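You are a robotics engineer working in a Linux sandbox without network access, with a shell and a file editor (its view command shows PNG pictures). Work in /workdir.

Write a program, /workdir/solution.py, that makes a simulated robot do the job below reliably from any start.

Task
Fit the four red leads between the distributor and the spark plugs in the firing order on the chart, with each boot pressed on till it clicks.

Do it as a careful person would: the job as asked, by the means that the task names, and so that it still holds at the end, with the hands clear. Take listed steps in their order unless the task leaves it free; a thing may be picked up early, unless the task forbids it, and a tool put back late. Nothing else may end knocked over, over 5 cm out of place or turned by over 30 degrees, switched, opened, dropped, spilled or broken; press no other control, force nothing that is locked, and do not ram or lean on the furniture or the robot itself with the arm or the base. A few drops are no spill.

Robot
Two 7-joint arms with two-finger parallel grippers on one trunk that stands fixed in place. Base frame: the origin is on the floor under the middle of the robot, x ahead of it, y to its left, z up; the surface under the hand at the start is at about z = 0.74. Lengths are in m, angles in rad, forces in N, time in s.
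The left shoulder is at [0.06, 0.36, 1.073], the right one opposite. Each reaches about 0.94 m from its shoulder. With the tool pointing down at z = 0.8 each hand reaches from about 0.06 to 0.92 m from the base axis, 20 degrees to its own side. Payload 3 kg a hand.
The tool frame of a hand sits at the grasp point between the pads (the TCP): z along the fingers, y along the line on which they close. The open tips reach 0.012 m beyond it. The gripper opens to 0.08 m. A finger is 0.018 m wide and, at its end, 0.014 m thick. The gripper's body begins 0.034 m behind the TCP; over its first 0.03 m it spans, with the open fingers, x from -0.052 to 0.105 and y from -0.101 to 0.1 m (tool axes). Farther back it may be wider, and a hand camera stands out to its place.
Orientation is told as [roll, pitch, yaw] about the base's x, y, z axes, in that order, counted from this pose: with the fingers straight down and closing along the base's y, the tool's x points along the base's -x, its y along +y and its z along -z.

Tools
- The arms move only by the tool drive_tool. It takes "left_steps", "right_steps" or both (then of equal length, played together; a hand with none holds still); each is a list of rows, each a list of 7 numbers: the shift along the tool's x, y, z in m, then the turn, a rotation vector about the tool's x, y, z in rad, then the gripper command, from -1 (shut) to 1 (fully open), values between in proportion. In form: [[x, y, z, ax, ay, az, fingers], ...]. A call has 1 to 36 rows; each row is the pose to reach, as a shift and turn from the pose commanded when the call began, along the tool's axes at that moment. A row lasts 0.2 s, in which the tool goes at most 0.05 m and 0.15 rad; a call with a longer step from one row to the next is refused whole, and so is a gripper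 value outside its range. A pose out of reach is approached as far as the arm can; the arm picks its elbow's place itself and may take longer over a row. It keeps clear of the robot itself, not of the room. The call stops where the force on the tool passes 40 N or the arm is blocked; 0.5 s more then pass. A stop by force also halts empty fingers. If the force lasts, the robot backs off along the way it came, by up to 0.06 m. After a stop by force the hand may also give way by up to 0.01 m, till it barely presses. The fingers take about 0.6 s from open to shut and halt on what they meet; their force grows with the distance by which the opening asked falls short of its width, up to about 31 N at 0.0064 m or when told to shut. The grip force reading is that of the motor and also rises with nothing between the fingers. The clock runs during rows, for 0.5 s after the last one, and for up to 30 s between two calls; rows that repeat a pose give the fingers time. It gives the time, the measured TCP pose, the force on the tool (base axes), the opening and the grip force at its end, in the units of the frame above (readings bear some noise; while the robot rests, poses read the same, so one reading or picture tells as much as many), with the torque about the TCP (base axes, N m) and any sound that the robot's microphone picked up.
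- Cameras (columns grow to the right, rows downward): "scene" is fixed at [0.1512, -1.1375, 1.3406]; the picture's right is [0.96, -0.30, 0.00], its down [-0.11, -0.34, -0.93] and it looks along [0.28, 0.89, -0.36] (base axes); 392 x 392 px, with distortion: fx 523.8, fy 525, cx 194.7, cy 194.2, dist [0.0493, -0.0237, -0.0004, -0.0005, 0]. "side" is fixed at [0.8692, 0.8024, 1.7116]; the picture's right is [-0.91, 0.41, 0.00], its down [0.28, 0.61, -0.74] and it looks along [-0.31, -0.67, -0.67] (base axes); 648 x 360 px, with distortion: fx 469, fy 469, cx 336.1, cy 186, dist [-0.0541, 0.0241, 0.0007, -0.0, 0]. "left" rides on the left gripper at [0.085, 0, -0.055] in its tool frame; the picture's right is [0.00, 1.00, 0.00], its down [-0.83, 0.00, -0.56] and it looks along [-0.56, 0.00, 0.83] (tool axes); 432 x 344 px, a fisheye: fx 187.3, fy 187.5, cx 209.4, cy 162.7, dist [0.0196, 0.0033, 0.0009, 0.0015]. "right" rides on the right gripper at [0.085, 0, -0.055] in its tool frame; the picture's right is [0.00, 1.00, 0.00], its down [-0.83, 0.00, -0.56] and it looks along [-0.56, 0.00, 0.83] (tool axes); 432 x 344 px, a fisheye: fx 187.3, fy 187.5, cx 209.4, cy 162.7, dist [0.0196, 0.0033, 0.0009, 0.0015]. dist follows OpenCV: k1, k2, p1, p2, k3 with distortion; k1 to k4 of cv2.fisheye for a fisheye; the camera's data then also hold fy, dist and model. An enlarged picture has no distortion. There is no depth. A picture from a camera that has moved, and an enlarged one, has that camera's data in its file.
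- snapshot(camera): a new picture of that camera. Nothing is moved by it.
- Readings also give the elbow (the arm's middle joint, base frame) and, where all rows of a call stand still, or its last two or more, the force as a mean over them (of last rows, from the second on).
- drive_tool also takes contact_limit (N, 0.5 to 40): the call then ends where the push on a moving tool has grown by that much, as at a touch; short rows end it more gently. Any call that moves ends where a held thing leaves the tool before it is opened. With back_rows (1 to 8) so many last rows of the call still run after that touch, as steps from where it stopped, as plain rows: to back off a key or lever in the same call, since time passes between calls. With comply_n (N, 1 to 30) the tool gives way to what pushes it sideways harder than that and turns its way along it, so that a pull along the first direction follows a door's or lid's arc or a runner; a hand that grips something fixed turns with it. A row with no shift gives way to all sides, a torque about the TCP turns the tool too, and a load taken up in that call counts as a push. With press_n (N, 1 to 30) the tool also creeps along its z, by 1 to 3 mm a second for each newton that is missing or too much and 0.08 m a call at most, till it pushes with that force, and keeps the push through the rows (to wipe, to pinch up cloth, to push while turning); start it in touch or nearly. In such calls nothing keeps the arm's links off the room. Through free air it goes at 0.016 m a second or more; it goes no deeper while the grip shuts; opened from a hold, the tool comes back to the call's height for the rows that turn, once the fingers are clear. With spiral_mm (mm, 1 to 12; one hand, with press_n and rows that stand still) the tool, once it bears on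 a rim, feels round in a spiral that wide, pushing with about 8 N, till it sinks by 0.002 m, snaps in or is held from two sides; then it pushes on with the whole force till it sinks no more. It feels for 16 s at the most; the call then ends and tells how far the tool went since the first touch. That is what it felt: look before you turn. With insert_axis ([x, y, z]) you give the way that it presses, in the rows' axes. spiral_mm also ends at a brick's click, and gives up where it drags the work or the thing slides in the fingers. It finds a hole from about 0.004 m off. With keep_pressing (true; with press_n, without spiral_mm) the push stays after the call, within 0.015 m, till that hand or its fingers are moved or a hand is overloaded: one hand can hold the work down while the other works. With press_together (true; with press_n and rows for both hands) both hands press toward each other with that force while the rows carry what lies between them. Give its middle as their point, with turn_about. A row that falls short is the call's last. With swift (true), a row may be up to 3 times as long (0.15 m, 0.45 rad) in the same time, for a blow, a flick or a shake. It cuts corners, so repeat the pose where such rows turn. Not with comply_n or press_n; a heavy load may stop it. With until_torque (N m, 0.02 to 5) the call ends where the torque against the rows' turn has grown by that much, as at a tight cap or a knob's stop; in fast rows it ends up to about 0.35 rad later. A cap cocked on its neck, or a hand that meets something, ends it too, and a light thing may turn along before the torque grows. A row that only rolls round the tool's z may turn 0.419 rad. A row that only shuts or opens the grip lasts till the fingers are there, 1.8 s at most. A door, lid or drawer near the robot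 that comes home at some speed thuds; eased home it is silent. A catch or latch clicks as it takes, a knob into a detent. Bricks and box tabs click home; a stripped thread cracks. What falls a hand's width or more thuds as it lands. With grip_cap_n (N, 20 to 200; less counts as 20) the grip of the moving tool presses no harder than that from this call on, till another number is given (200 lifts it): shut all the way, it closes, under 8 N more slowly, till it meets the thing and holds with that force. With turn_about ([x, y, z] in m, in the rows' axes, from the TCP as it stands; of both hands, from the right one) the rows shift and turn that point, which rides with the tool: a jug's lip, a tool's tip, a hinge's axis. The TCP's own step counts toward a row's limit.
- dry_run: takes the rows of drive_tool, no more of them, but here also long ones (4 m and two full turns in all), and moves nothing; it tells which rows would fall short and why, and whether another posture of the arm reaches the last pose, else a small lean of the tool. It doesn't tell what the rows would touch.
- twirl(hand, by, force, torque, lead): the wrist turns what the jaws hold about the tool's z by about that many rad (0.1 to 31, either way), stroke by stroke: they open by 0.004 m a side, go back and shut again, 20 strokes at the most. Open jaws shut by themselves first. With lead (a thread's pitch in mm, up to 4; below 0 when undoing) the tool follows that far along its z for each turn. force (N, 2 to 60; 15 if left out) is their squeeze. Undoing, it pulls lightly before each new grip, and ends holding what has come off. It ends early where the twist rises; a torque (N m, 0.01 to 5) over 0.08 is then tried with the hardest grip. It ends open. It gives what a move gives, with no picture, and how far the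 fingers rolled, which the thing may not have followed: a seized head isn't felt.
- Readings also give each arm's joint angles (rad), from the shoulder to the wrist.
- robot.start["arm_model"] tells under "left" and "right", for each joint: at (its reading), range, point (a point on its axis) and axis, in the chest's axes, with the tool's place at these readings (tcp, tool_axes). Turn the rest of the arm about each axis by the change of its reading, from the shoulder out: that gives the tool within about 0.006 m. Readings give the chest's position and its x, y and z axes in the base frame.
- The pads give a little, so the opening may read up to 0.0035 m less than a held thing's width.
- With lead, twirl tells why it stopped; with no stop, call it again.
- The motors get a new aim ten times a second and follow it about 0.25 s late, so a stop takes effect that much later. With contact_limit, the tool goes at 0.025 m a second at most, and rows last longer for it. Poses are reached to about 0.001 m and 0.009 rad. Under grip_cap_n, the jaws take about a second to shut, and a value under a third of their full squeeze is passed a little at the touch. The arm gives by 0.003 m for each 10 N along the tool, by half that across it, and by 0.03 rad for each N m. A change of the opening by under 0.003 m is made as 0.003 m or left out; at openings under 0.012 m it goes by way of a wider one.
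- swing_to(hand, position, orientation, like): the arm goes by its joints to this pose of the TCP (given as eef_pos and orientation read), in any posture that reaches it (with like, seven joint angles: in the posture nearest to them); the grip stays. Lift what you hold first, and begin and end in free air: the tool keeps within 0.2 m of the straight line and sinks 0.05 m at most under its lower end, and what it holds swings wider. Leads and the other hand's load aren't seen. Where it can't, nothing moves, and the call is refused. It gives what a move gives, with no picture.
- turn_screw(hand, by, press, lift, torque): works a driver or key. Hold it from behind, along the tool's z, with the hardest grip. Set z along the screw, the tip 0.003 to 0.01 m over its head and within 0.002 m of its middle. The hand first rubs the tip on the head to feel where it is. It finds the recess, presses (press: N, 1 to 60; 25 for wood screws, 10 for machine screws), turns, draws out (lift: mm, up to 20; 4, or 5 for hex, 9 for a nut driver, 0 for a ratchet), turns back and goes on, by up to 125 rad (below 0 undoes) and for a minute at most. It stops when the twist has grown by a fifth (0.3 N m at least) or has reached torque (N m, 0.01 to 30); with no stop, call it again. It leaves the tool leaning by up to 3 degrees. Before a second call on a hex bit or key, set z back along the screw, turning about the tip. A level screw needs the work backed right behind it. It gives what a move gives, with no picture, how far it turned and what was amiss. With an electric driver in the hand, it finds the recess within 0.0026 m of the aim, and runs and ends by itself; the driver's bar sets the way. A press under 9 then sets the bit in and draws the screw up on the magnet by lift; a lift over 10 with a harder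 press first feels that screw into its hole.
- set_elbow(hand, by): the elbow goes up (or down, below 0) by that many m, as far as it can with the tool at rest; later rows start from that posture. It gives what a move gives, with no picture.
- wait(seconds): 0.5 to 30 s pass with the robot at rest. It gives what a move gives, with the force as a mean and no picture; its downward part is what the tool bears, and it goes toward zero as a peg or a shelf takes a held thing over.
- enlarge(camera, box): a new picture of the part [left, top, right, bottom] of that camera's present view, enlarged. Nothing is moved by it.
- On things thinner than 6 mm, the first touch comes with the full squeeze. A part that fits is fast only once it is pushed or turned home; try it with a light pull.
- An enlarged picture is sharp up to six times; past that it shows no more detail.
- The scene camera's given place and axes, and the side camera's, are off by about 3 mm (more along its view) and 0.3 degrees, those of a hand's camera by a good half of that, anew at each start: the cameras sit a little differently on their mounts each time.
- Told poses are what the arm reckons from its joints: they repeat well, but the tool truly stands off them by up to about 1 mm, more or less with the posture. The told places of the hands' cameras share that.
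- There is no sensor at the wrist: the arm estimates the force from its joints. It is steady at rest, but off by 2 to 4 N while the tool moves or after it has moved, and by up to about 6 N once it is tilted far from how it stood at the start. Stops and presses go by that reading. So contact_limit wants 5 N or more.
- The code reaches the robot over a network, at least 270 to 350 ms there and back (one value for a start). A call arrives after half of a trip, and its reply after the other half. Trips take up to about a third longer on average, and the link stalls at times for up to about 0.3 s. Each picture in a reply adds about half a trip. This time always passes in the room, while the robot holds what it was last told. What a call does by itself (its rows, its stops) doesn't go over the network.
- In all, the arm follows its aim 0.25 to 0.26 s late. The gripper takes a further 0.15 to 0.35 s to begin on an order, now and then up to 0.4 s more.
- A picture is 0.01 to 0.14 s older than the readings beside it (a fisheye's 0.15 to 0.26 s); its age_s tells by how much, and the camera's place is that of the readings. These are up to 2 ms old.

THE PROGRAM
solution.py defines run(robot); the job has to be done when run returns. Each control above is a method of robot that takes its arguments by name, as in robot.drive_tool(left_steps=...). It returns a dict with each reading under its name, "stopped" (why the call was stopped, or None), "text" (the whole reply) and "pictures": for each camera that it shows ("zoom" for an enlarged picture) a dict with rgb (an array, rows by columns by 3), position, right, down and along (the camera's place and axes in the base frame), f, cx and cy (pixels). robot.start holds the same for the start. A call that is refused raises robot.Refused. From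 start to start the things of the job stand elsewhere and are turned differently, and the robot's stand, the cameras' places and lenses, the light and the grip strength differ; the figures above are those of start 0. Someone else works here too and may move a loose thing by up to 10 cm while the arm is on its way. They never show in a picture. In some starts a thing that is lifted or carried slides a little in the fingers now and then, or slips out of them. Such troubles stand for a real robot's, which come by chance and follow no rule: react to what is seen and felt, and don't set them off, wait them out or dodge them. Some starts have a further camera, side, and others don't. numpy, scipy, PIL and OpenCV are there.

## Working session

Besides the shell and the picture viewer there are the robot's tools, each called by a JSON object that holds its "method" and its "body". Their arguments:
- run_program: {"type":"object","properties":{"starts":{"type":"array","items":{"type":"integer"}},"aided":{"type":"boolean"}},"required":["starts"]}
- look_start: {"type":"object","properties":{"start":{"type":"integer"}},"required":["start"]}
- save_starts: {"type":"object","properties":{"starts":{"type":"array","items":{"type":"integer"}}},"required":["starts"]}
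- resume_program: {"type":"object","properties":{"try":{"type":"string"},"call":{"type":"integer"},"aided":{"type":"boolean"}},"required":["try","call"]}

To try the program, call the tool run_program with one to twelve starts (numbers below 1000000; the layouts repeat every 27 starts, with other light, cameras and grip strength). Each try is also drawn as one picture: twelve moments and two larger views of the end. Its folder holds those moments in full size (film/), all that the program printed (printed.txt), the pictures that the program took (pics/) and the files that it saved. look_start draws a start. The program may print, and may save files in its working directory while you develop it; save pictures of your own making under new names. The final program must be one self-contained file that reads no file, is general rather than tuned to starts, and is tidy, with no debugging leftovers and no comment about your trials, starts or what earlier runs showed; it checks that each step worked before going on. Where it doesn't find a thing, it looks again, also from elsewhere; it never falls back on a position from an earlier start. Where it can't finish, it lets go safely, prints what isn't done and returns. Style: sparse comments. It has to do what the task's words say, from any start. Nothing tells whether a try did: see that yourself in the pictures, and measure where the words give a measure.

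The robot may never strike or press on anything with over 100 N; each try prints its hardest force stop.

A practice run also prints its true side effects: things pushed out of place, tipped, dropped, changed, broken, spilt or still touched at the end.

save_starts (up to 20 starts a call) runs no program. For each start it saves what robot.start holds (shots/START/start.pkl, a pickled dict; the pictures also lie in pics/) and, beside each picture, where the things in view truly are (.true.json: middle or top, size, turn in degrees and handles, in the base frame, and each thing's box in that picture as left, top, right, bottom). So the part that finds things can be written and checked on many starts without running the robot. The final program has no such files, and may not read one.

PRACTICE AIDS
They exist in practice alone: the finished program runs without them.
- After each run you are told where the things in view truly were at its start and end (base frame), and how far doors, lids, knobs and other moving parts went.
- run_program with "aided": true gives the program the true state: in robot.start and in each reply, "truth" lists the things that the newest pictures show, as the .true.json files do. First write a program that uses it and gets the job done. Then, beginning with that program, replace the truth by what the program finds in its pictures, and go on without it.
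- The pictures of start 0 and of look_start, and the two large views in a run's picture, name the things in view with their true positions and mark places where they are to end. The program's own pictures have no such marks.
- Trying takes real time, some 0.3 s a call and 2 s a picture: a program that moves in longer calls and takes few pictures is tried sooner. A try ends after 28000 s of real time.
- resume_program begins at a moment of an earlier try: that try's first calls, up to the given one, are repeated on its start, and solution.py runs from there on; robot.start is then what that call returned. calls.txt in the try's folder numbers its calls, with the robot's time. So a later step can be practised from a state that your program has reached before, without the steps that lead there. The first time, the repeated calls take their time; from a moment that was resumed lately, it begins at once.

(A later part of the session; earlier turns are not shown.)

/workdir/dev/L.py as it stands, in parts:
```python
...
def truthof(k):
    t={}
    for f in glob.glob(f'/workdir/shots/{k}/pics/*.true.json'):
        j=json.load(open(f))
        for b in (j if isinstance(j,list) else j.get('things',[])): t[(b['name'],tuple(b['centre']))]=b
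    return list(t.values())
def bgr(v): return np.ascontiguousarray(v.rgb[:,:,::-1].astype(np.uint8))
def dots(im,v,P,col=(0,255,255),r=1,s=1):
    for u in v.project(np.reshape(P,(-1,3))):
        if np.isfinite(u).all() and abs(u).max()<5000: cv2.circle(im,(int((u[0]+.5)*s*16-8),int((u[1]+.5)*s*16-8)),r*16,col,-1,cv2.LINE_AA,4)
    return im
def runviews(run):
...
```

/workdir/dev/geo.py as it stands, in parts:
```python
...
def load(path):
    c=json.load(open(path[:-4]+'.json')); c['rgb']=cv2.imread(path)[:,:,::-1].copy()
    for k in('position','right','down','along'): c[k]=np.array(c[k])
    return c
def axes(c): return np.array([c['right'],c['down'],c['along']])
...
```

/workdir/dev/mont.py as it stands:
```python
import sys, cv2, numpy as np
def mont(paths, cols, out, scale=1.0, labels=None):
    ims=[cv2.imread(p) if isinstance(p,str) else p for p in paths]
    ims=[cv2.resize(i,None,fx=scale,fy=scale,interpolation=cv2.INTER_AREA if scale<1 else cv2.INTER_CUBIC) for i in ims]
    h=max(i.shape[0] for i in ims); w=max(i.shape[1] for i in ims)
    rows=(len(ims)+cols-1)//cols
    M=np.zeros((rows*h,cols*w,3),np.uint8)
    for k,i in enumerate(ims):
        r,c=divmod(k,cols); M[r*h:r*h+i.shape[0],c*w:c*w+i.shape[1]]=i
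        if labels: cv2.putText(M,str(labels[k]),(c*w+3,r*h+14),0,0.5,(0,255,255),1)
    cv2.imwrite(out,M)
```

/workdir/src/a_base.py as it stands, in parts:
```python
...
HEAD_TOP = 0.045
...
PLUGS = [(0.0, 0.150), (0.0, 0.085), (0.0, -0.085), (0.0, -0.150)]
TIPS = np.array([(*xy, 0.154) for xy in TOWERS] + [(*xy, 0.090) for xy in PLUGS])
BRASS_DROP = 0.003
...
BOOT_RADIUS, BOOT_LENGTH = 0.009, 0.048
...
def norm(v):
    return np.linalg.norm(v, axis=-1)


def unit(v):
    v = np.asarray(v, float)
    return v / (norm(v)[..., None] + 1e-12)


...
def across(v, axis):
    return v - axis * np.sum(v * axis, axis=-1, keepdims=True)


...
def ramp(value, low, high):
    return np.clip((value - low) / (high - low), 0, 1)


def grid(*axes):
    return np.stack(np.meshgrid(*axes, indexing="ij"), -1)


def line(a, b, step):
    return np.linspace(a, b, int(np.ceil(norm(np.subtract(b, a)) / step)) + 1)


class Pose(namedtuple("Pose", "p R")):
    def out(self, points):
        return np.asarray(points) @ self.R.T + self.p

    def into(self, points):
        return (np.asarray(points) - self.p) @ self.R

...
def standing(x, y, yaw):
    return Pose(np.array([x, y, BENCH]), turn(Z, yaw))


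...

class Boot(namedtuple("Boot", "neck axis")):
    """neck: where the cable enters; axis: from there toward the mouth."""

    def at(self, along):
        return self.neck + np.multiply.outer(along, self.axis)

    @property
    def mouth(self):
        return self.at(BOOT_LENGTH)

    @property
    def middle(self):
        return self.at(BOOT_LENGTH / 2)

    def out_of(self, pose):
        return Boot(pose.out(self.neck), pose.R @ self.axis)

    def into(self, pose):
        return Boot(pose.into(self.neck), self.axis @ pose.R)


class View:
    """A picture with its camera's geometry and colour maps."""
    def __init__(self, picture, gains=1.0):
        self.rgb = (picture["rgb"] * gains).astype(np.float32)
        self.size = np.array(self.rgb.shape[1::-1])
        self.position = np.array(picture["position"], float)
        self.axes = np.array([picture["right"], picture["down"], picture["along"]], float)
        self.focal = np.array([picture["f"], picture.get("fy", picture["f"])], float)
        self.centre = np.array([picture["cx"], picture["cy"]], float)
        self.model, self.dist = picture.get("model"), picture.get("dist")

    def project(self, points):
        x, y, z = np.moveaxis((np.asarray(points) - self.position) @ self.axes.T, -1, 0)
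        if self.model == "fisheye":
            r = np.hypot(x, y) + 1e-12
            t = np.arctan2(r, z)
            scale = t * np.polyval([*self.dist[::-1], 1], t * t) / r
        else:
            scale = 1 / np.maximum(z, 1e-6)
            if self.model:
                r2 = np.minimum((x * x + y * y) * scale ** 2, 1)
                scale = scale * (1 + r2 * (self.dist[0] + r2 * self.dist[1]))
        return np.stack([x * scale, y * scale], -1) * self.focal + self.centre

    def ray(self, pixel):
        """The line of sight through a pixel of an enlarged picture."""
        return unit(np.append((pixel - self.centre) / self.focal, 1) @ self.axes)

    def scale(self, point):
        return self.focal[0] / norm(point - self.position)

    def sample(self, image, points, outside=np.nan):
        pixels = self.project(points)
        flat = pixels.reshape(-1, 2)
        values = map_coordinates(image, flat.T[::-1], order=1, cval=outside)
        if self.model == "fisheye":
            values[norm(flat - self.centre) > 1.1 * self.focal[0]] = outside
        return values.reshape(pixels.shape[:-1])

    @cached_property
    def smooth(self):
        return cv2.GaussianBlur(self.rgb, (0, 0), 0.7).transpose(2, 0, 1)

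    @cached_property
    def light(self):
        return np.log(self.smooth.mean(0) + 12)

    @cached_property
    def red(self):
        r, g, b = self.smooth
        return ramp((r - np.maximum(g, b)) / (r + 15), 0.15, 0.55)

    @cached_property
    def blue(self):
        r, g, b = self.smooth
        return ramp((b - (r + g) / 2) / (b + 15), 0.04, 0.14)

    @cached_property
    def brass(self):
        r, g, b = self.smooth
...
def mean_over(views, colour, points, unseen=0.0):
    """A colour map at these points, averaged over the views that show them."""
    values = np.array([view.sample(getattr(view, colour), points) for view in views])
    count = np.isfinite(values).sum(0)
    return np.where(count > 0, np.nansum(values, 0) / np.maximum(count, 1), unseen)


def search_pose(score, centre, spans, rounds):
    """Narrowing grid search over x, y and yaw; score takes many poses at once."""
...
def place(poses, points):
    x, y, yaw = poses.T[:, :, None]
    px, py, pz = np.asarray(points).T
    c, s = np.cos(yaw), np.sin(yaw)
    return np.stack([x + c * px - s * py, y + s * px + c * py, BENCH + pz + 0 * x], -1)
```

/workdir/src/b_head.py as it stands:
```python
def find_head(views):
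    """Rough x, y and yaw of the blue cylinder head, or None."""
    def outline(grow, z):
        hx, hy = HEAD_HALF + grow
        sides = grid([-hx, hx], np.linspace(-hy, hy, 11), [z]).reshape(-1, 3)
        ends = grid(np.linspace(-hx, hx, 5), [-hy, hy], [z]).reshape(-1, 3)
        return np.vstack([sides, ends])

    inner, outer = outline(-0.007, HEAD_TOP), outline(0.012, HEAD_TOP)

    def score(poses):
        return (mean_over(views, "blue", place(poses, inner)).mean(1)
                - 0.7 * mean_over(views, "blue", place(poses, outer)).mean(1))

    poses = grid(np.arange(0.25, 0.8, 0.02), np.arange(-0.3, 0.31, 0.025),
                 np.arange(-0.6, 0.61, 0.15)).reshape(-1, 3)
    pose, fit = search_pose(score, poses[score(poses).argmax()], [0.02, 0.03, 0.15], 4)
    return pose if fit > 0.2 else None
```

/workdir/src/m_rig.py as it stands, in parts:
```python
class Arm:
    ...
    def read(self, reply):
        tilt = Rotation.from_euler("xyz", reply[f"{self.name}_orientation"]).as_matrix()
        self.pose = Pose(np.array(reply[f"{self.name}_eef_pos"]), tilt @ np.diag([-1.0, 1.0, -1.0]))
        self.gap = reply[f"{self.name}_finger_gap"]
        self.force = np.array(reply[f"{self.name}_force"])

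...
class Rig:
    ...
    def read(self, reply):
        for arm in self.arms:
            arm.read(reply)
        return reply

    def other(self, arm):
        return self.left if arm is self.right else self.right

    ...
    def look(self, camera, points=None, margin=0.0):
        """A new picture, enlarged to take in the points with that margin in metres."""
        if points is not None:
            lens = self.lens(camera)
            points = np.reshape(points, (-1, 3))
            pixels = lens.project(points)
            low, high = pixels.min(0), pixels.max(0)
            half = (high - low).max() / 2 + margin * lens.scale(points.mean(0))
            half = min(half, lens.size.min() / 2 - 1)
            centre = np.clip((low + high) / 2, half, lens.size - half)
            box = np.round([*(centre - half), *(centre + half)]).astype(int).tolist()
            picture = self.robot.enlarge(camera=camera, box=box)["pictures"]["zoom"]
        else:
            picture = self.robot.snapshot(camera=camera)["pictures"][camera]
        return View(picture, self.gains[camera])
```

View /workdir/dev/m1.png

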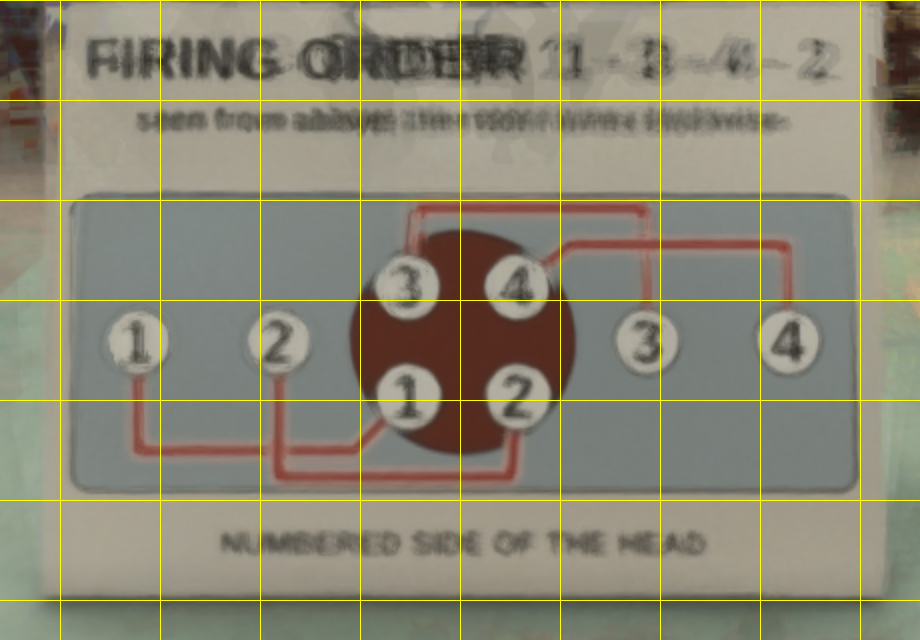

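```bash
cd /workdir; python3 - <<'E'
s=open('src/a_base.py').read()
s=s.replace('''        self.model, self.dist = picture.get("model"), picture.get("dist")
''','''        self.model, self.dist = picture.get("model"), picture.get("dist")
        self.hidden = np.zeros(self.rgb.shape[:2], np.uint8)
        if self.model == "fisheye":
            pixels = grid(*map(np.arange, self.size)).transpose(1, 0, 2)
            self.hidden[norm(pixels - self.centre) > 1.1 * self.focal[0]] = 1

    def hide_hand(self, pose, gap):
        """Leaves out the pixels that this hand covers."""
        for low, high in hand_boxes(gap):
            spans = [line([a], [b], 0.03)[:, 0] for a, b in zip(low - 0.002, high + 0.002)]
            points = pose.out(grid(*spans).reshape(-1, 3))
            ahead = (points - self.position) @ self.axes[2]
            if ahead.min() > 0.02:
                pixels = np.clip(self.project(points), -5000, 5000).astype(np.int32)
                cv2.fillConvexPoly(self.hidden, cv2.convexHull(pixels), 1)
''')
s=s.replace('''        pixels = self.project(points)
        flat = pixels.reshape(-1, 2)
        values = map_coordinates(image, flat.T[::-1], order=1, cval=outside)
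        if self.model == "fisheye":
            values[norm(flat - self.centre) > 1.1 * self.focal[0]] = outside
        return values.reshape(pixels.shape[:-1])
''','''        """The map's values at these points, NaN where the view doesn't show them."""
        pixels = np.moveaxis(self.project(points), -1, 0)[::-1]
        return map_coordinates(np.where(self.hidden, np.nan, image), pixels, order=1, cval=np.nan)
''').replace("def sample(self, image, points, outside=np.nan):","def sample(self, image, points):")
s=s.replace('''    @cached_property
    def brass(self):
        r, g, b = self.smooth
        return ramp((np.minimum(r, 2 * g - 0.4 * r) - b) / (r + 25), 0.25, 0.45)
''','''    @cached_property
    def brass_spots(self):
        r, g, b = self.smooth
        brass = (np.minimum(r, 2 * g - 0.5 * r) - b) / (r + 25) > 0.3
        brass = cv2.morphologyEx(brass.astype(np.uint8), cv2.MORPH_CLOSE, np.ones((3, 3), np.uint8))
        _, labels, stats, _ = cv2.connectedComponentsWithStats(brass)
        spots = [(-1e4, -1e4)]
        for label in np.flatnonzero((stats[:, 4] > 4) & (stats[:, 4] < 5000)):
            hull = cv2.moments(cv2.convexHull(cv2.findNonZero((labels == label).astype(np.uint8))))
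            if hull["m00"] > 0:
                spots.append((hull["m10"] / hull["m00"], hull["m01"] / hull["m00"]))
        return cKDTree(spots)
''')
s=s.replace('''class Boot(namedtuple''','''def hand_boxes(gap):
    """The hand as boxes in tool axes: fingers first, then body, camera and wrist."""
    half = gap / 2
    fingers = [((-0.009, half, -0.012), (0.009, half + 0.014, 0.012)),
               ((-0.010, half + 0.004, -0.035), (0.010, half + 0.026, -0.012))]
    mirrored = [((a[0], -b[1], a[2]), (b[0], -a[1], b[2])) for a, b in fingers]
    return np.array(fingers + mirrored + [
        ((-0.020, -0.102, -0.060), (0.020, 0.102, -0.035)),
        ((-0.030, -0.102, -0.110), (0.030, 0.102, -0.060)),
        ((-0.053, -0.017, -0.081), (-0.020, 0.017, -0.046)),
        ((0.078, -0.013, -0.082), (0.110, 0.013, -0.050)),
        ((0.030, -0.007, -0.101), (0.080, 0.007, -0.068)),
        ((-0.045, -0.055, -0.200), (0.045, 0.055, -0.110)),
        ((-0.055, -0.060, -0.360), (0.055, 0.060, -0.200))])


class Boot(namedtuple''')
open('src/a_base.py','w').write(s)
s=open('src/m_rig.py').read()
s=s.replace('''        return View(picture, self.gains[camera])
''','''        view = View(picture, self.gains[camera])
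        for arm in self.arms:
            view.hide_hand(arm.pose, arm.gap)
        return view
''')
open('src/m_rig.py','w').write(s)
E
cat >> src/b_head.py <<'E'
def fit_head(views, rough):
    """The head's pose from the brass tips of its eight terminals, or None."""
    tips = TIPS - BRASS_DROP * Z

    def misses(view, points):
        return view.brass_spots.query(view.project(points))[0] / view.scale(points)

    def score(poses):
        points = place(poses, tips)
        return sum(np.exp(-(misses(view, points) / 0.006) ** 2).sum(1) for view in views)

    pose, _ = search_pose(score, rough, [0.021, 0.03, 0.1], 5)
    points = standing(*pose).out(tips)
    seen = sum(misses(view, points) < 0.005 for view in views)
    if (seen > 0).sum() < 7 or seen.sum() < 12:
        return None
    head = standing(*pose)
    labels = [mean_over(views, "light", head.out([(side * 0.028 + 0.005, y + dy, HEAD_TOP)
                                                  for _, y in PLUGS for dy in (-0.006, 0.006)])).mean()
              for side in (-1, 1)]
    return head if labels[0] > labels[1] else standing(*pose[:2], pose[2] + np.pi)


CHART_LEAN = np.radians(62.5)
CHART_TOWERS = [(0.0275, 0.1025), (-0.0275, 0.1025), (0.0275, 0.1575), (-0.0275, 0.1575)]
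CHART_PLUGS = [(0.1625, 0.13), (0.092, 0.13), (-0.092, 0.13), (-0.1625, 0.13)]


def on_chart(spots):
    """Chart-frame points for places on the sheet, given as (to the left, up the slope)."""
    left, up = np.moveaxis(np.asarray(spots, float), -1, 0)
    return np.stack([up * np.cos(CHART_LEAN), left, up * np.sin(CHART_LEAN)], -1)


def find_chart(views, around, spans):
    """x, y and yaw of the chart's foot, by matching a sketch of its drawing, or None."""
    def matcher(step):
        spots = grid(np.arange(-0.2, 0.201, step), np.arange(0.04, 0.22, step)).reshape(-1, 2)
        rings = norm(spots[:, None] - np.array(CHART_TOWERS + CHART_PLUGS)).min(1)
        disc = (norm(spots - [0, 0.13]) < 0.056) & (rings > 0.016)
        paper = (rings < 0.016) | (np.abs(spots[:, 1] - 0.13) > 0.075)
        sketch = np.where(disc, -1.0, np.where(paper, 0.25, 0.0))
        points = on_chart(spots)

        def score(poses):
            total = 0
            for view in views:
                shade = view.sample(view.light - 0.7 * view.red, place(poses, points))
                seen = np.isfinite(shade)
                count = seen.sum(1, keepdims=True) + 1e-9
                a, b = np.nan_to_num(shade), sketch * seen
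                a, b = (unit((c - c.sum(1, keepdims=True) / count) * seen) for c in (a, b))
                total = total + (a * b).sum(1) * np.sqrt(seen.mean(1))
            return total / len(views)
        return score

    steps = np.array([0.025, 0.025, 0.2])
    poses = around + grid(*[np.arange(-span, span + 1e-6, step)
                            for span, step in zip(spans, steps)]).reshape(-1, 3)
    pose = poses[matcher(0.02)(poses).argmax()]
    pose, fit = search_pose(matcher(0.007), pose, steps, 4)
    return pose if fit > 0.5 else None


def read_chart(views, chart):
    """The plug for each tower, by matching the digits on the drawn cap with the plugs', or None."""
    def patch(view, spot, wide, high):
        spots = spot + 0.001 * grid(np.arange(-wide, wide + 1), np.arange(-high, high + 1))
        return view.sample(view.light, chart.out(on_chart(spots))).astype(np.float32)

    alike = np.zeros((4, 4))
    for tower, plug in product(range(4), repeat=2):
        scores = []
        for view in views:
            digit = patch(view, CHART_TOWERS[tower], 8, 10)
            field = patch(view, CHART_PLUGS[plug], 14, 15)
            if np.isfinite(digit).all() and np.isfinite(field).all():
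                scores.append(cv2.matchTemplate(field, digit, cv2.TM_CCOEFF_NORMED).max())
        alike[tower, plug] = max(scores, default=0)
    plugs = linear_sum_assignment(alike, maximize=True)[1]
    clear = (alike.argmax(1) == plugs) & (alike.max(1) > 0.7)
    return [(tower, 4 + plug) for tower, plug in enumerate(plugs.tolist())] if clear.sum() >= 3 else None


E
sed -i 's/        return self.focal\[0\] \/ norm(point - self.position)/        return self.focal[0] \/ norm(point - self.position)/' src/a_base.py
cat >> dev/L.py <<'E'
def selfhide(v,gap=0.08):
    A=np.array([[0,1,0],[-0.829,0,-0.559],[-0.559,0,0.829]]); R=v.axes.T@A; U,_,W=np.linalg.svd(R); R=U@W
    v.tool=Pose(v.position-R@[0.085,0,-0.055],R); v.hide_hand(v.tool,gap); return v
def tri(obs):
    A=np.zeros((3,3)); b=np.zeros(3)
    for v,uv in obs:
        d=v.ray(uv); M=np.eye(3)-np.outer(d,d); A+=M; b+=M@v.position
    return np.linalg.solve(A,b)
KS=(0,1,2,3,6,7,12,13,16,19,20,21)
E
cat > dev/t4.py <<'E'
from L import *
allT=[]; heads={}; charts={}
for k in KS:
    V=runviews(f'013_start{k}'); N=list(V)
    for n in N:
        if 'scene' not in n and 'side' not in n: selfhide(V[n])
    t=time.time()
    rough=find_head([V['002_left'],V['003_right']])
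    zs=[V[n] for n in ('005_zoom','007_zoom','011_zoom','014_zoom')]
    H=fit_head(zs,rough); t1=time.time()
    T=[];cnt=[]
    for p in H.out(TIPS-BRASS_DROP*Z):
        o=[]
        for v in zs:
            d,i=v.brass_spots.query(v.project(p))
            if d/v.scale(p)<0.005: o.append((v,v.brass_spots.data[i]))
        T.append(H.into(tri(o)) if len(o)>2 else np.full(3,np.nan)); cnt.append(len(o))
    allT.append(T); heads[k]=H
    c=find_chart([V['002_left'],V['003_right']],[H.p[0]+0.25,H.p[1],0],[0.15,0.25,0.4]); t2=time.time()
    tc=[b for b in truthof(k) if 'chart' in b['name']]
    err=None
    if tc:
        S=standing(*tc[0]['centre'][:2],np.radians(tc[0]['yaw']+90)); err=c-[*S.out([-0.0965,0,0])[:2],np.radians(tc[0]['yaw']+90)]
    charts[k]=c
    print(k,H.p[:2],round(np.arctan2(H.R[1,0],H.R[0,0]),3),cnt,'chart',c,err,read_chart([V['004_zoom'],V['006_zoom']],standing(*c)),round(t1-t,1),round(t2-t1,1))
print(np.nanmean(allT,0),np.nanstd(allT,0))
pickle.dump((({k:(h.p,h.R) for k,h in heads.items()}),charts),open('heads.pkl','wb'))
mont([np.where(V[n].hidden[...,None]>0,bgr(V[n])//2+np.uint8([60,0,60]),bgr(V[n])) for n in ('002_left','004_zoom','011_zoom')],3,'m1.png')
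E
cd dev; python3 t4.py
```

```text
0 [ 0.5514 -0.0514] -0.004 [4, 3, 3, 3, 4, 4, 4, 4] chart [ 0.7506 -0.1419 -0.0622] [ 0.0007 -0.0054  0.025 ] [(0, 4), (1, 5), (2, 6), (3, 7)] 0.1 0.4Traceback (most recent call last):
  File "/workdir/dev/t4.py", line 9, in <module>
    zs=[V[n] for n in ('005_zoom','007_zoom','011_zoom','014_zoom')]
        ~^^^
KeyError: '014_zoom'
```

View /workdir/dev/m1.png

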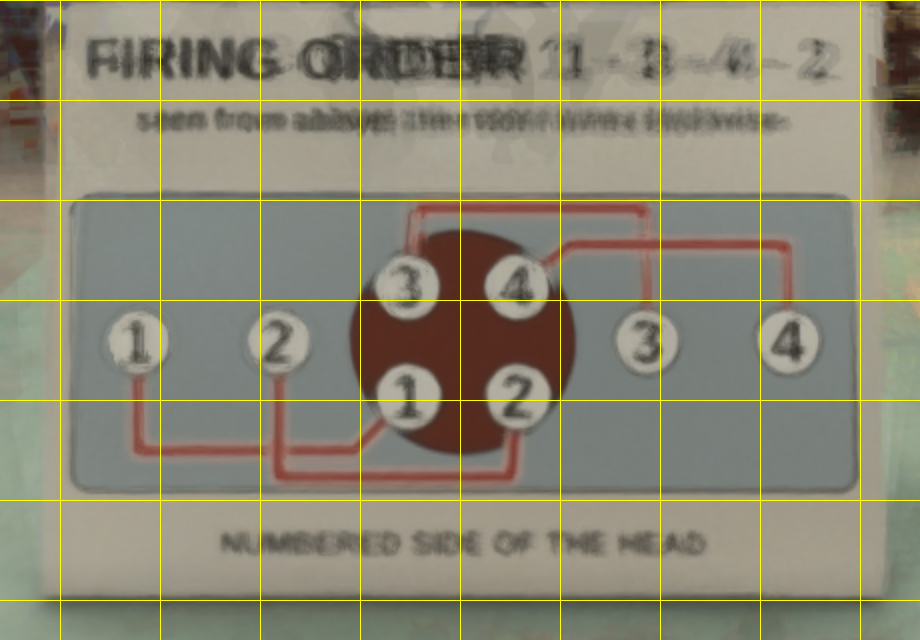

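```bash
cd /workdir/dev; cat >> L.py <<'E'
def surveyviews(k):
    V=runviews(f'013_start{k}'); N=[n for n in V if n[:3]!='000']
    names=['oL','oR','cL','hL','cR','hR','aL','zL','aR','zR','bL','bR','scene']
    W={a:V[n] for a,n in zip(names,N)}
    for a in names[:-1]: selfhide(W[a])
    return W
E
python3 - <<'E'
s=open('t4.py').read()
s=s.replace("""V=runviews(f'013_start{k}'); N=list(V)
    for n in N:
        if 'scene' not in n and 'side' not in n: selfhide(V[n])""","V=surveyviews(k)")
for a,b in (('002_left','oL'),('003_right','oR'),('004_zoom','cL'),('006_zoom','cR'),('005_zoom','hL'),('007_zoom','hR'),('011_zoom','zL'),('014_zoom','zR')): s=s.replace(a,b)
open('t4.py','w').write(s)
E
python3 t4.py
```

```text
0 [ 0.5514 -0.0514] -0.004 [4, 3, 3, 3, 4, 4, 4, 4] chart [ 0.7506 -0.1419 -0.0622] [ 0.0007 -0.0054  0.025 ] [(0, 4), (1, 5), (2, 6), (3, 7)] 0.1 0.5
1 [ 0.5473 -0.0486] 0.0 [4, 4, 4, 4, 4, 4, 4, 4] chart [ 0.741  -0.084   0.0104] [-0.0075 -0.0027  0.0279] [(0, 4), (1, 5), (2, 6), (3, 7)] 0.1 0.4
2 [0.4003 0.    ] 0.002 [4, 4, 4, 4, 4, 3, 2, 4] chart [ 0.6066 -0.0029 -0.1372] [-0.0004  0.001  -0.0324] [(0, 4), (1, 5), (2, 6), (3, 7)] 0.1 0.4
3 [0.4005 0.    ] 0.003 [4, 3, 4, 4, 3, 3, 3, 3] chart [ 0.6209  0.0333 -0.1273] [ 0.0007 -0.0014 -0.0051] [(0, 4), (1, 5), (2, 6), (3, 7)] 0.1 0.4
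6 [0.5994 0.0011] 0.001 [4, 4, 4, 4, 4, 4, 4, 4] chart [0.8198 0.0685 0.0239] None [(0, 4), (1, 5), (2, 6), (3, 7)] 0.1 0.4
7 [ 0.5488 -0.0516] -0.001 [4, 4, 4, 4, 4, 4, 4, 4] chart [ 0.7488 -0.016  -0.0583] [-0.0059 -0.0037  0.0115] [(0, 4), (1, 5), (2, 6), (3, 7)] 0.1 0.4
12 [ 0.5484 -0.0504] -0.002 [4, 4, 4, 4, 4, 4, 4, 4] chart [ 0.7891  0.0007 -0.0922] None [(0, 4), (1, 5), (2, 6), (3, 7)] 0.1 0.4
13 [ 0.5521 -0.0496] 0.004 [3, 4, 3, 3, 4, 4, 4, 4] chart [ 0.7679  0.0428 -0.0196] [-0.0017 -0.0009 -0.0021] [(0, 4), (1, 5), (2, 6), (3, 7)] 0.1 0.4
16 [ 0.5506 -0.0509] 0.0 [4, 4, 4, 4, 4, 4, 4, 4] chart [ 0.7569 -0.013  -0.0868] [-0.003  -0.0024  0.0004] [(0, 4), (1, 5), (2, 6), (3, 7)] 0.1 0.4
19 [ 0.5509 -0.0525] -0.003 [4, 4, 4, 4, 4, 4, 4, 4] chart [ 0.7659 -0.0875 -0.0622] [-0.0049 -0.0042  0.0076] [(0, 4), (1, 5), (2, 6), (3, 7)] 0.1 0.4
20 [ 0.5506 -0.048 ] 0.001 [4, 4, 4, 4, 4, 4, 4, 4] chart [ 0.784   0.0344 -0.2653] [-0.0048 -0.0015 -0.0035] [(0, 4), (1, 5), (2, 6), (3, 7)] 0.1 0.4
21 [ 0.5518 -0.0509] 0.002 [4, 4, 4, 4, 3, 3, 4, 3] chart [ 0.7813 -0.0817 -0.0037] None [(0, 4), (1, 5), (2, 6), (3, 7)] 0.1 0.4
[[-0.0218  0.022   0.1491]
 [-0.0218 -0.0221  0.1488]
 [ 0.0224  0.0219  0.1488]
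 [ 0.0223 -0.022   0.1488]
 [ 0.0001  0.1502  0.0873]
 [ 0.0001  0.0851  0.0875]
 [ 0.0001 -0.0849  0.0877]
 [ 0.0001 -0.15    0.0877]] [[0.0004 0.0004 0.0014]
 [0.0003 0.0004 0.0013]
 [0.0004 0.0003 0.0013]
 [0.0004 0.0004 0.0013]
 [0.0005 0.0004 0.0015]
 [0.0004 0.0004 0.0013]
 [0.0004 0.0005 0.0015]
 [0.0004 0.0008 0.0015]]
```

View /workdir/dev/m1.png

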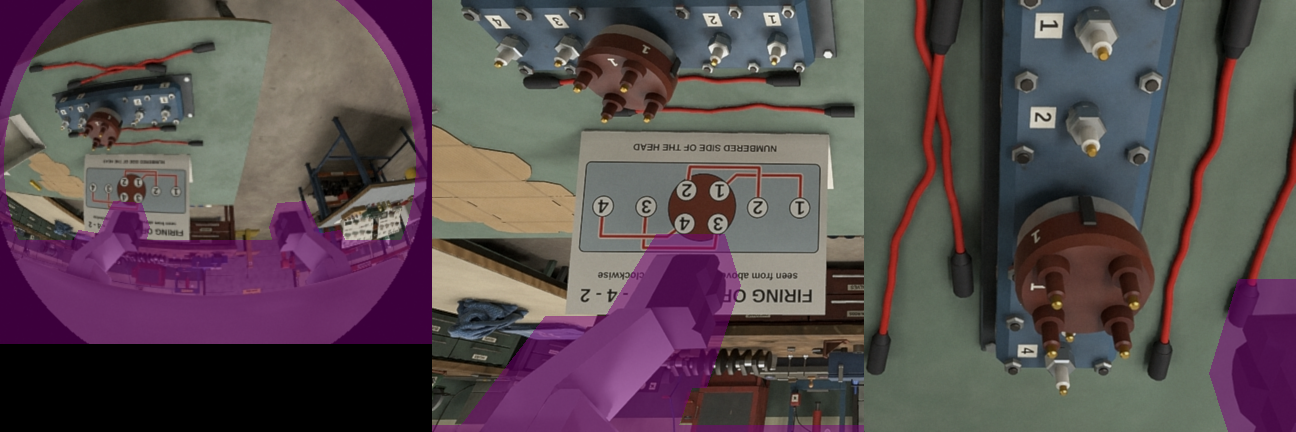

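```bash
cd /workdir; python3 - <<'E'
s=open('src/a_base.py').read()
a=s.index("        for low, high in hand_boxes(gap):"); b=s.index("    def project(")
s=s[:a]+'''        for low, high in hand_boxes(gap) + [[-0.002], [0.002]]:
            cuts = line(low, high, 0.04)[:, 1]
            for span in zip(cuts, cuts[1:]):
                corners = pose.out(grid([low[0], high[0]], span, [low[2], high[2]]).reshape(-1, 3))
                if ((corners - self.position) @ self.axes[2]).min() > 0.02:
                    pixels = np.clip(self.project(corners), -5000, 5000).astype(np.int32)
                    cv2.fillConvexPoly(self.hidden, cv2.convexHull(pixels), 1)

'''+s[b:]
s=s.replace("(*xy, 0.154)","(*xy, 0.152)")
s=s.replace('''    def ray(self, pixel):
        """The line of sight through a pixel of an enlarged picture."""
        return unit(np.append((pixel - self.centre) / self.focal, 1) @ self.axes)
''','''    def ray(self, pixel):
        flat = (pixel - self.centre) / self.focal
        if self.model == "fisheye":
            angle = spread = norm(flat) + 1e-9
            for _ in range(4):
                angle = spread / np.polyval([*self.dist[::-1], 1], angle ** 2)
            flat = flat * np.tan(angle) / spread
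        return unit(np.append(flat, 1) @ self.axes)
''')
s=s.replace('''    @cached_property
    def blue(self):''','''    @cached_property
    def off_red(self):
        """Pixels from the nearest red."""
        return cv2.distanceTransform((self.red < 0.6).astype(np.uint8), cv2.DIST_L2, 3)

    @cached_property
    def black(self):
        level = np.median(self.light[self.hidden == 0])
        tint = np.ptp(self.smooth, axis=0) / (self.smooth.max(0) + 25)
        return ramp(max(level, 4.4) - self.light, 0.05, 0.35) * ramp(tint, 0.3, 0.15)

    @cached_property
    def blue(self):''')
open('src/a_base.py','w').write(s)
E
cat > src/c_leads.py <<'E'
def sphere(count):
    k = np.arange(count) + 0.5
    z, around = 1 - 2 * k / count, k * np.pi * (3 - np.sqrt(5))
    return np.stack([np.sqrt(1 - z * z) * np.cos(around), np.sqrt(1 - z * z) * np.sin(around), z], -1)


def seen_mean(values, unseen):
    return np.where(np.isfinite(values), values, unseen).mean(-1)


def boot_likeness(views, necks, axes):
    """From 0 to 1: how far a black boot with a red tail shows at each pose."""
    necks, axes = necks[:, None], axes[:, None]
    body = necks + axes * np.linspace(0.014, 0.042, 5)[:, None]
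    tail = necks - axes * np.array([0.004, 0.009, 0.014])[:, None]
    total = weight = 0
    for view in views:
        sight = unit(necks - view.position)
        side, ahead = unit(np.cross(axes, sight)), unit(across(axes, sight))
        inner = np.hstack([body, body + 0.005 * side, body - 0.005 * side, necks + 0.005 * axes])
        beyond = necks + BOOT_LENGTH * axes + ahead * (0.005 + 0.009 * np.abs(axes @ sight.mT))
        outer = np.hstack([body + 0.014 * side, body - 0.014 * side, beyond, beyond, beyond])
        black = view.sample(view.black, inner)
        red = view.sample(view.red, tail)
        rise = view.sample(view.light, outer) - seen_mean(view.sample(view.light, inner), 4)[:, None]
        seen = np.isfinite(black).mean(1) * np.isfinite(red).mean(1)
        total = total + seen * (seen_mean(black, 0.7) ** 2 * seen_mean(red, 0.7)
                                * (0.4 + 0.6 * seen_mean(ramp(rise, 0.1, 0.45), 0.5)))
        weight = weight + seen
    return total / np.maximum(weight, 2)


def optimise(score, spread, rounds, count=300):
    """Cross-entropy search from zero; score takes rows of parameters and the round's number."""
    random = np.random.default_rng(0)
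    mean, cover = np.zeros(len(spread)), np.eye(len(spread))
    for number in range(rounds):
        rows = random.multivariate_normal(mean, cover, count)
        best = rows[np.argsort(-score(rows * spread, number))[:count // 8]]
        cover = 0.4 * cover + 0.6 * (best - mean).T @ (best - mean) / len(best)
        mean = best.mean(0)
    return mean * spread


def varied(boot, changes):
    """Necks and axes of the boot, shifted by three parameters and leant by three."""
    axes = unit(boot.axis + across(changes[..., 3:6], boot.axis))
    return boot.middle + changes[..., :3] - axes * BOOT_LENGTH / 2, axes


def neck_spots(view):
    """Pixels where a red cable runs into something black."""
    size = max(3, int(view.focal[0] / 50) | 1)
    red = cv2.blur(view.red, (size, size))
    black = cv2.erode(view.black, np.ones((size - 1, size - 1), np.uint8))
    meeting = cv2.blur(red * cv2.dilate(black, np.ones((3 * size, 3 * size), np.uint8)), (size, size))
    meeting *= cv2.blur(view.black, (2 * size + 1, 2 * size + 1))
    peaks = (meeting == maximum_filter(meeting, 2 * size + 1)) & (meeting > 0.02) & (view.hidden == 0)
    return np.argwhere(peaks)[np.argsort(-meeting[peaks])[:60], ::-1]


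def find_boots(views, inside):
    """Boots that several views agree on, best first, among the places that inside() admits."""
    seeds = []
    for view in views:
        others = [other for other in views if norm(other.position - view.position) > 0.03]
        for pixel in neck_spots(view):
            points = view.position + np.outer(np.arange(0.08, 0.8, 0.003), view.ray(pixel))
            points = points[inside(points)]
            if len(points):
                near = np.array([other.sample(other.off_red, points) / other.scale(points) for other in others])
                near = seen_mean(np.exp(-(near.T / 0.005) ** 2), 0.5)
                peaks = (near == maximum_filter(near, 3)) & (near > 0.55)
                seeds += list(points[peaks])
    seeds = np.reshape(seeds, (-1, 3))
    seeds = seeds[np.unique(np.round(seeds / 0.005), axis=0, return_index=True)[1]]
    if not len(seeds):
        return []
    axes = sphere(150)
    middles = seeds[:, None] + 0.025 * axes
    rough = (mean_over(views, "black", middles) + mean_over(views, "black", middles + 0.014 * axes)
             + mean_over(views, "red", seeds[:, None] - 0.01 * axes))
    seed, axis = np.unravel_index(np.argsort(-rough, axis=None)[:6000], rough.shape)
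    necks, axes = seeds[seed], axes[axis]
    scores = boot_likeness(views, necks, axes)
    found = []
    for _ in range(24):
        best = scores.argmax()
        if scores[best] < 0.2:
            break
        boot = Boot(necks[best], axes[best])
        scores[norm(necks + 0.024 * axes - boot.middle) < 0.012] = 0
        change = optimise(lambda rows, _: boot_likeness(views, *varied(boot, rows)),
                          [0.003] * 3 + [0.15] * 3, 7, 160)
        boot = Boot(*varied(boot, change))
        found.append((boot_likeness(views, boot.neck[None], boot.axis[None])[0], boot))
    boots = []
    for score, boot in sorted(found, key=lambda pair: -pair[0]):
        if score > 0.4 and all(norm(boot.middle - other.middle) > 0.016 for _, other in boots):
            boots.append((score, boot))
    return boots


E
cat > dev/t5.py <<'E'
from L import *
import re
heads,charts=pickle.load(open('heads.pkl','rb'))
ims=[]
sel=sys.argv[1].split(',')
for k in KS:
    V=surveyviews(k); H=Pose(*heads[k]); vs=[V[n] for n in sel]
    t=time.time()
    B=find_boots(vs,lambda P:(abs(H.into(P)-[0,0,0.08])<[0.33,0.48,0.14]).all(-1))
    T=np.array([b['centre'] for b in truthof(k) if b['name']=='lead boot'])
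    out=[]; hit=set()
    for s,b in B:
        d=norm(T-b.at(0.022)); i=d.argmin()
        if d[i]<0.012: hit.add(i)
        out.append(f"{s:.2f}/{d[i]*1000:.0f}/{np.degrees(np.arcsin(b.axis[2])):.0f}"+('!' if d[i]>=0.012 else ''))
    print(k,len(hit),len(T),' '.join(out),round(time.time()-t,1))
    if k in (7,12,19,21):
        for v in vs[:2]:
            im=cv2.resize(bgr(v),None,fx=2,fy=2)
            for s,b in B: dots(im,v,b.at(np.array([0,0.024,0.048])),r=2,s=2)
            ims.append(im[60:560,200:660])
mont(ims,4,'m1.png')
E
cd dev; python3 t5.py aL,aR,bL,bR; python3 t5.py aL,aR
```

```text
0 0 8  0.3
1 6 8 0.65/3/-5 0.65/3/-3 0.62/4/2 0.60/9/-30 0.59/6/-5 0.49/5/-5 1.2
2 8 8 0.74/5/2 0.62/3/-4 0.56/5/2 0.55/6/-4 0.53/7/1 0.51/8/5 0.49/23/-22! 0.47/8/-5 0.45/5/4 1.2
3 7 8 0.56/5/-1 0.53/4/-6 0.53/7/-1 0.53/5/3 0.50/4/1 0.49/4/4 0.48/3/-2 1.0
6 5 8 0.54/7/-4 0.52/5/2 0.52/4/-1 0.51/6/1 0.49/6/-2 0.7
7 3 8 0.50/13/4! 0.50/44/-50! 0.49/4/8 0.46/28/-36! 0.46/10/-5 0.41/9/4 0.9
12 7 8 0.59/7/-3 0.52/5/8 0.51/9/-9 0.49/8/-5 0.46/5/1 0.44/6/-1 0.43/13/25! 0.43/6/-2 0.42/26/-30! 1.1
13 8 8 0.69/3/1 0.63/5/-6 0.62/4/-4 0.61/6/-2 0.59/7/4 0.59/5/-1 0.56/7/-6 0.56/7/-6 1.1
16 8 8 0.64/6/4 0.59/3/0 0.59/5/-2 0.58/6/5 0.58/6/-1 0.53/2/1 0.51/5/1 0.49/6/1 1.2
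19 7 8 0.53/9/-13 0.51/6/4 0.46/7/-16 0.45/51/-28! 0.44/8/5 0.44/6/3 0.41/4/14 0.41/8/-8 1.1
20 5 8 0.49/6/0 0.47/3/3 0.46/7/2 0.44/7/-2 0.41/4/0 0.9
21 7 8 0.64/3/0 0.62/4/4 0.62/4/-0 0.62/2/-1 0.59/3/-2 0.54/3/-4 0.47/6/-5 1.2
0 0 8 0.40/39/4! 0.6
1 7 8 0.64/7/2 0.63/5/1 0.62/4/-4 0.58/6/-1 0.57/4/-9 0.55/10/2 0.53/73/-4! 0.52/7/-4 0.51/78/-9! 0.6
2 6 8 0.79/7/4 0.61/22/-20! 0.55/10/6 0.54/7/0 0.54/4/3 0.51/8/1 0.49/7/-4 0.47/17/-25! 0.40/32/74! 0.6
3 4 8 0.56/5/-9 0.52/4/1 0.51/8/3 0.50/5/2 0.6
6 7 8 0.57/4/-1 0.54/4/-0 0.53/5/4 0.53/4/-3 0.51/9/-0 0.50/6/-1 0.41/3/5 0.40/14/-13! 0.5
7 2 8 0.51/6/-55 0.49/56/-4! 0.48/62/-54! 0.47/46/-32! 0.46/15/16! 0.46/8/11 0.46/18/1! 0.45/36/4! 0.42/46/8! 0.41/192/54! 0.40/63/-13! 0.6
12 5 8 0.54/8/-7 0.53/7/5 0.53/7/-20 0.50/10/0 0.46/8/2 0.6
13 7 8 0.63/7/6 0.62/8/1 0.60/8/-1 0.60/8/6 0.58/6/-0 0.58/5/-2 0.55/8/-7 0.53/26/79! 0.52/92/-2! 0.49/23/60! 0.43/40/-28! 0.6
16 7 8 0.63/6/2 0.60/4/-1 0.56/7/-0 0.55/5/-1 0.52/5/-4 0.51/4/1 0.51/6/2 0.45/47/65! 0.42/60/-4! 0.6
19 5 8 0.70/7/-11 0.58/36/-70! 0.51/6/4 0.49/9/-18 0.46/8/5 0.43/7/3 0.6
20 4 8 0.50/8/4 0.47/9/8 0.42/6/-27 0.42/9/3 0.5
21 6 8 0.64/4/5 0.63/3/6 0.62/5/1 0.58/6/-10 0.55/4/0 0.49/5/-1 0.42/29/-41! 0.42/70/-60! 0.6
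```

```bash
cd /workdir/dev; cat > t6.py <<'E'
from L import *
ims=[]
for k in (0,7,20):
    V=surveyviews(k)
    for n in ('aL','aR'):
        v=V[n]; im=bgr(v); m=np.dstack([v.black*255,v.black*255,np.maximum(v.red,v.black)*255]).astype(np.uint8)
        for p in neck_spots(v): m[p[1],p[0]]=(0,255,0)
        ims+=[im[40:260,110:330],m[40:260,110:330]]
        print(k,n,np.exp(np.median(v.light[v.hidden==0]))-12)
mont(ims,4,'m1.png',2)
E
python3 t6.py
```

```text
0 aL 86.56397
0 aR 83.09295
7 aL 80.472534
7 aR 83.41817
20 aL 103.89974
20 aR 99.71137
```

View /workdir/dev/m1.png

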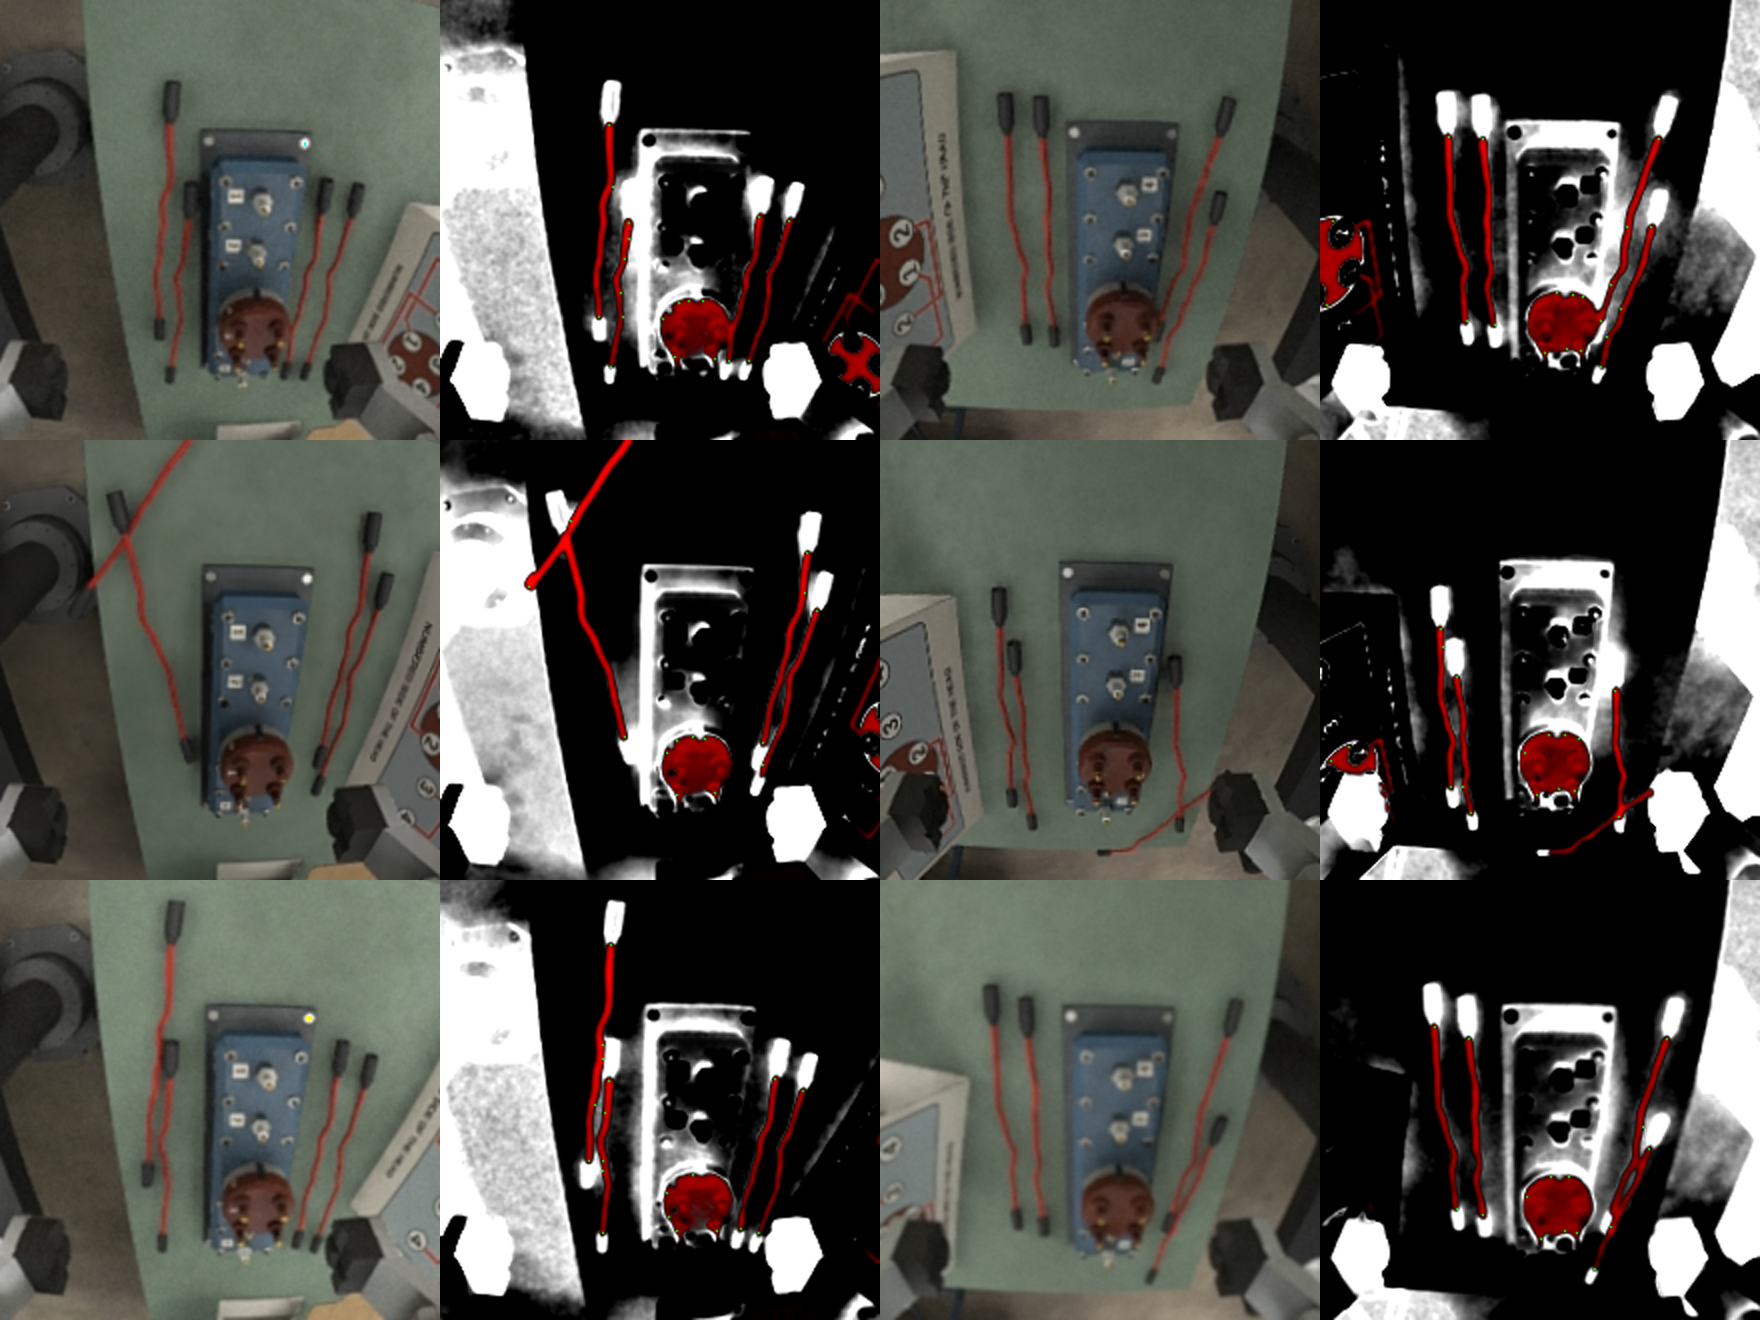

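```bash
cd /workdir/dev; cat > t7.py <<'E'
from L import *
heads,charts=pickle.load(open('heads.pkl','rb'))
# side elevation from close horizontal views of earlier runs
ims=[]
V=runviews('007_start0'); H=standing(0.55,-0.05,0)
for k in (6,):
    W=surveyviews(k); H=Pose(*heads[k])
    for z in (0.008,0.045,0.052):
        P=H.out(grid(np.arange(0.08,-0.08,-0.0005),np.arange(0.23,-0.0,-0.0005),[z])[:,:,0])
        acc=[np.dstack([W[n].sample(W[n].rgb[:,:,i],P) for i in (2,1,0)]) for n in ('hL','hR','zL')]
        im=np.nan_to_num(np.nanmean(acc,0)).clip(0,255).astype(np.uint8)
        for y in range(0,320,40): cv2.line(im,(0,y),(8,y),(0,255,255),1)
        for x in range(20,460,40): cv2.line(im,(x,0),(x,8),(0,255,255),1)
        ims.append(im)
mont(ims,3,'m1.png',1.3)
# plane sweep on small patches
for name,c,zs in (('label',(-0.027,0.15),np.arange(0.035,0.06,0.001)),('bolt',(-0.037,0.1175),np.arange(0.04,0.07,0.001)),('cap1',(-0.036,0.012),np.arange(0.11,0.14,0.001))):
    res=[]
    for k in KS:
        W=surveyviews(k); H=Pose(*heads[k]); sc=[]
        for z in zs:
            h=0.005 if name=='bolt' else 0.008
            P=H.out(grid(c[0]+np.arange(-h,h,0.0005),c[1]+np.arange(-h,h,0.0005),[z]).reshape(-1,3))
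            a=[W[n].sample(W[n].light,P) for n in ('hL','hR','zL')]; a=[unit(x-x.mean()) for x in a]
            sc.append(np.nan_to_num(a[0]@a[1]+a[0]@a[2]+a[1]@a[2]))
        res.append(zs[np.argmax(sc)])
    print(name,np.round(res,3),np.median(res))
E
python3 t7.py 2>&1 | grep -v -i warn
```

```text
  im=np.nan_to_num(np.nanmean(acc,0)).clip(0,255).astype(np.uint8)
label [0.05  0.05  0.047 0.051 0.041 0.048 0.047 0.056 0.048 0.045 0.051 0.052] 0.049000000000000016
bolt [0.042 0.042 0.046 0.051 0.041 0.041 0.04  0.04  0.04  0.04  0.042 0.043] 0.0415
cap1 [0.123 0.121 0.118 0.122 0.12  0.121 0.12  0.119 0.121 0.119 0.121 0.123] 0.12100000000000001
```

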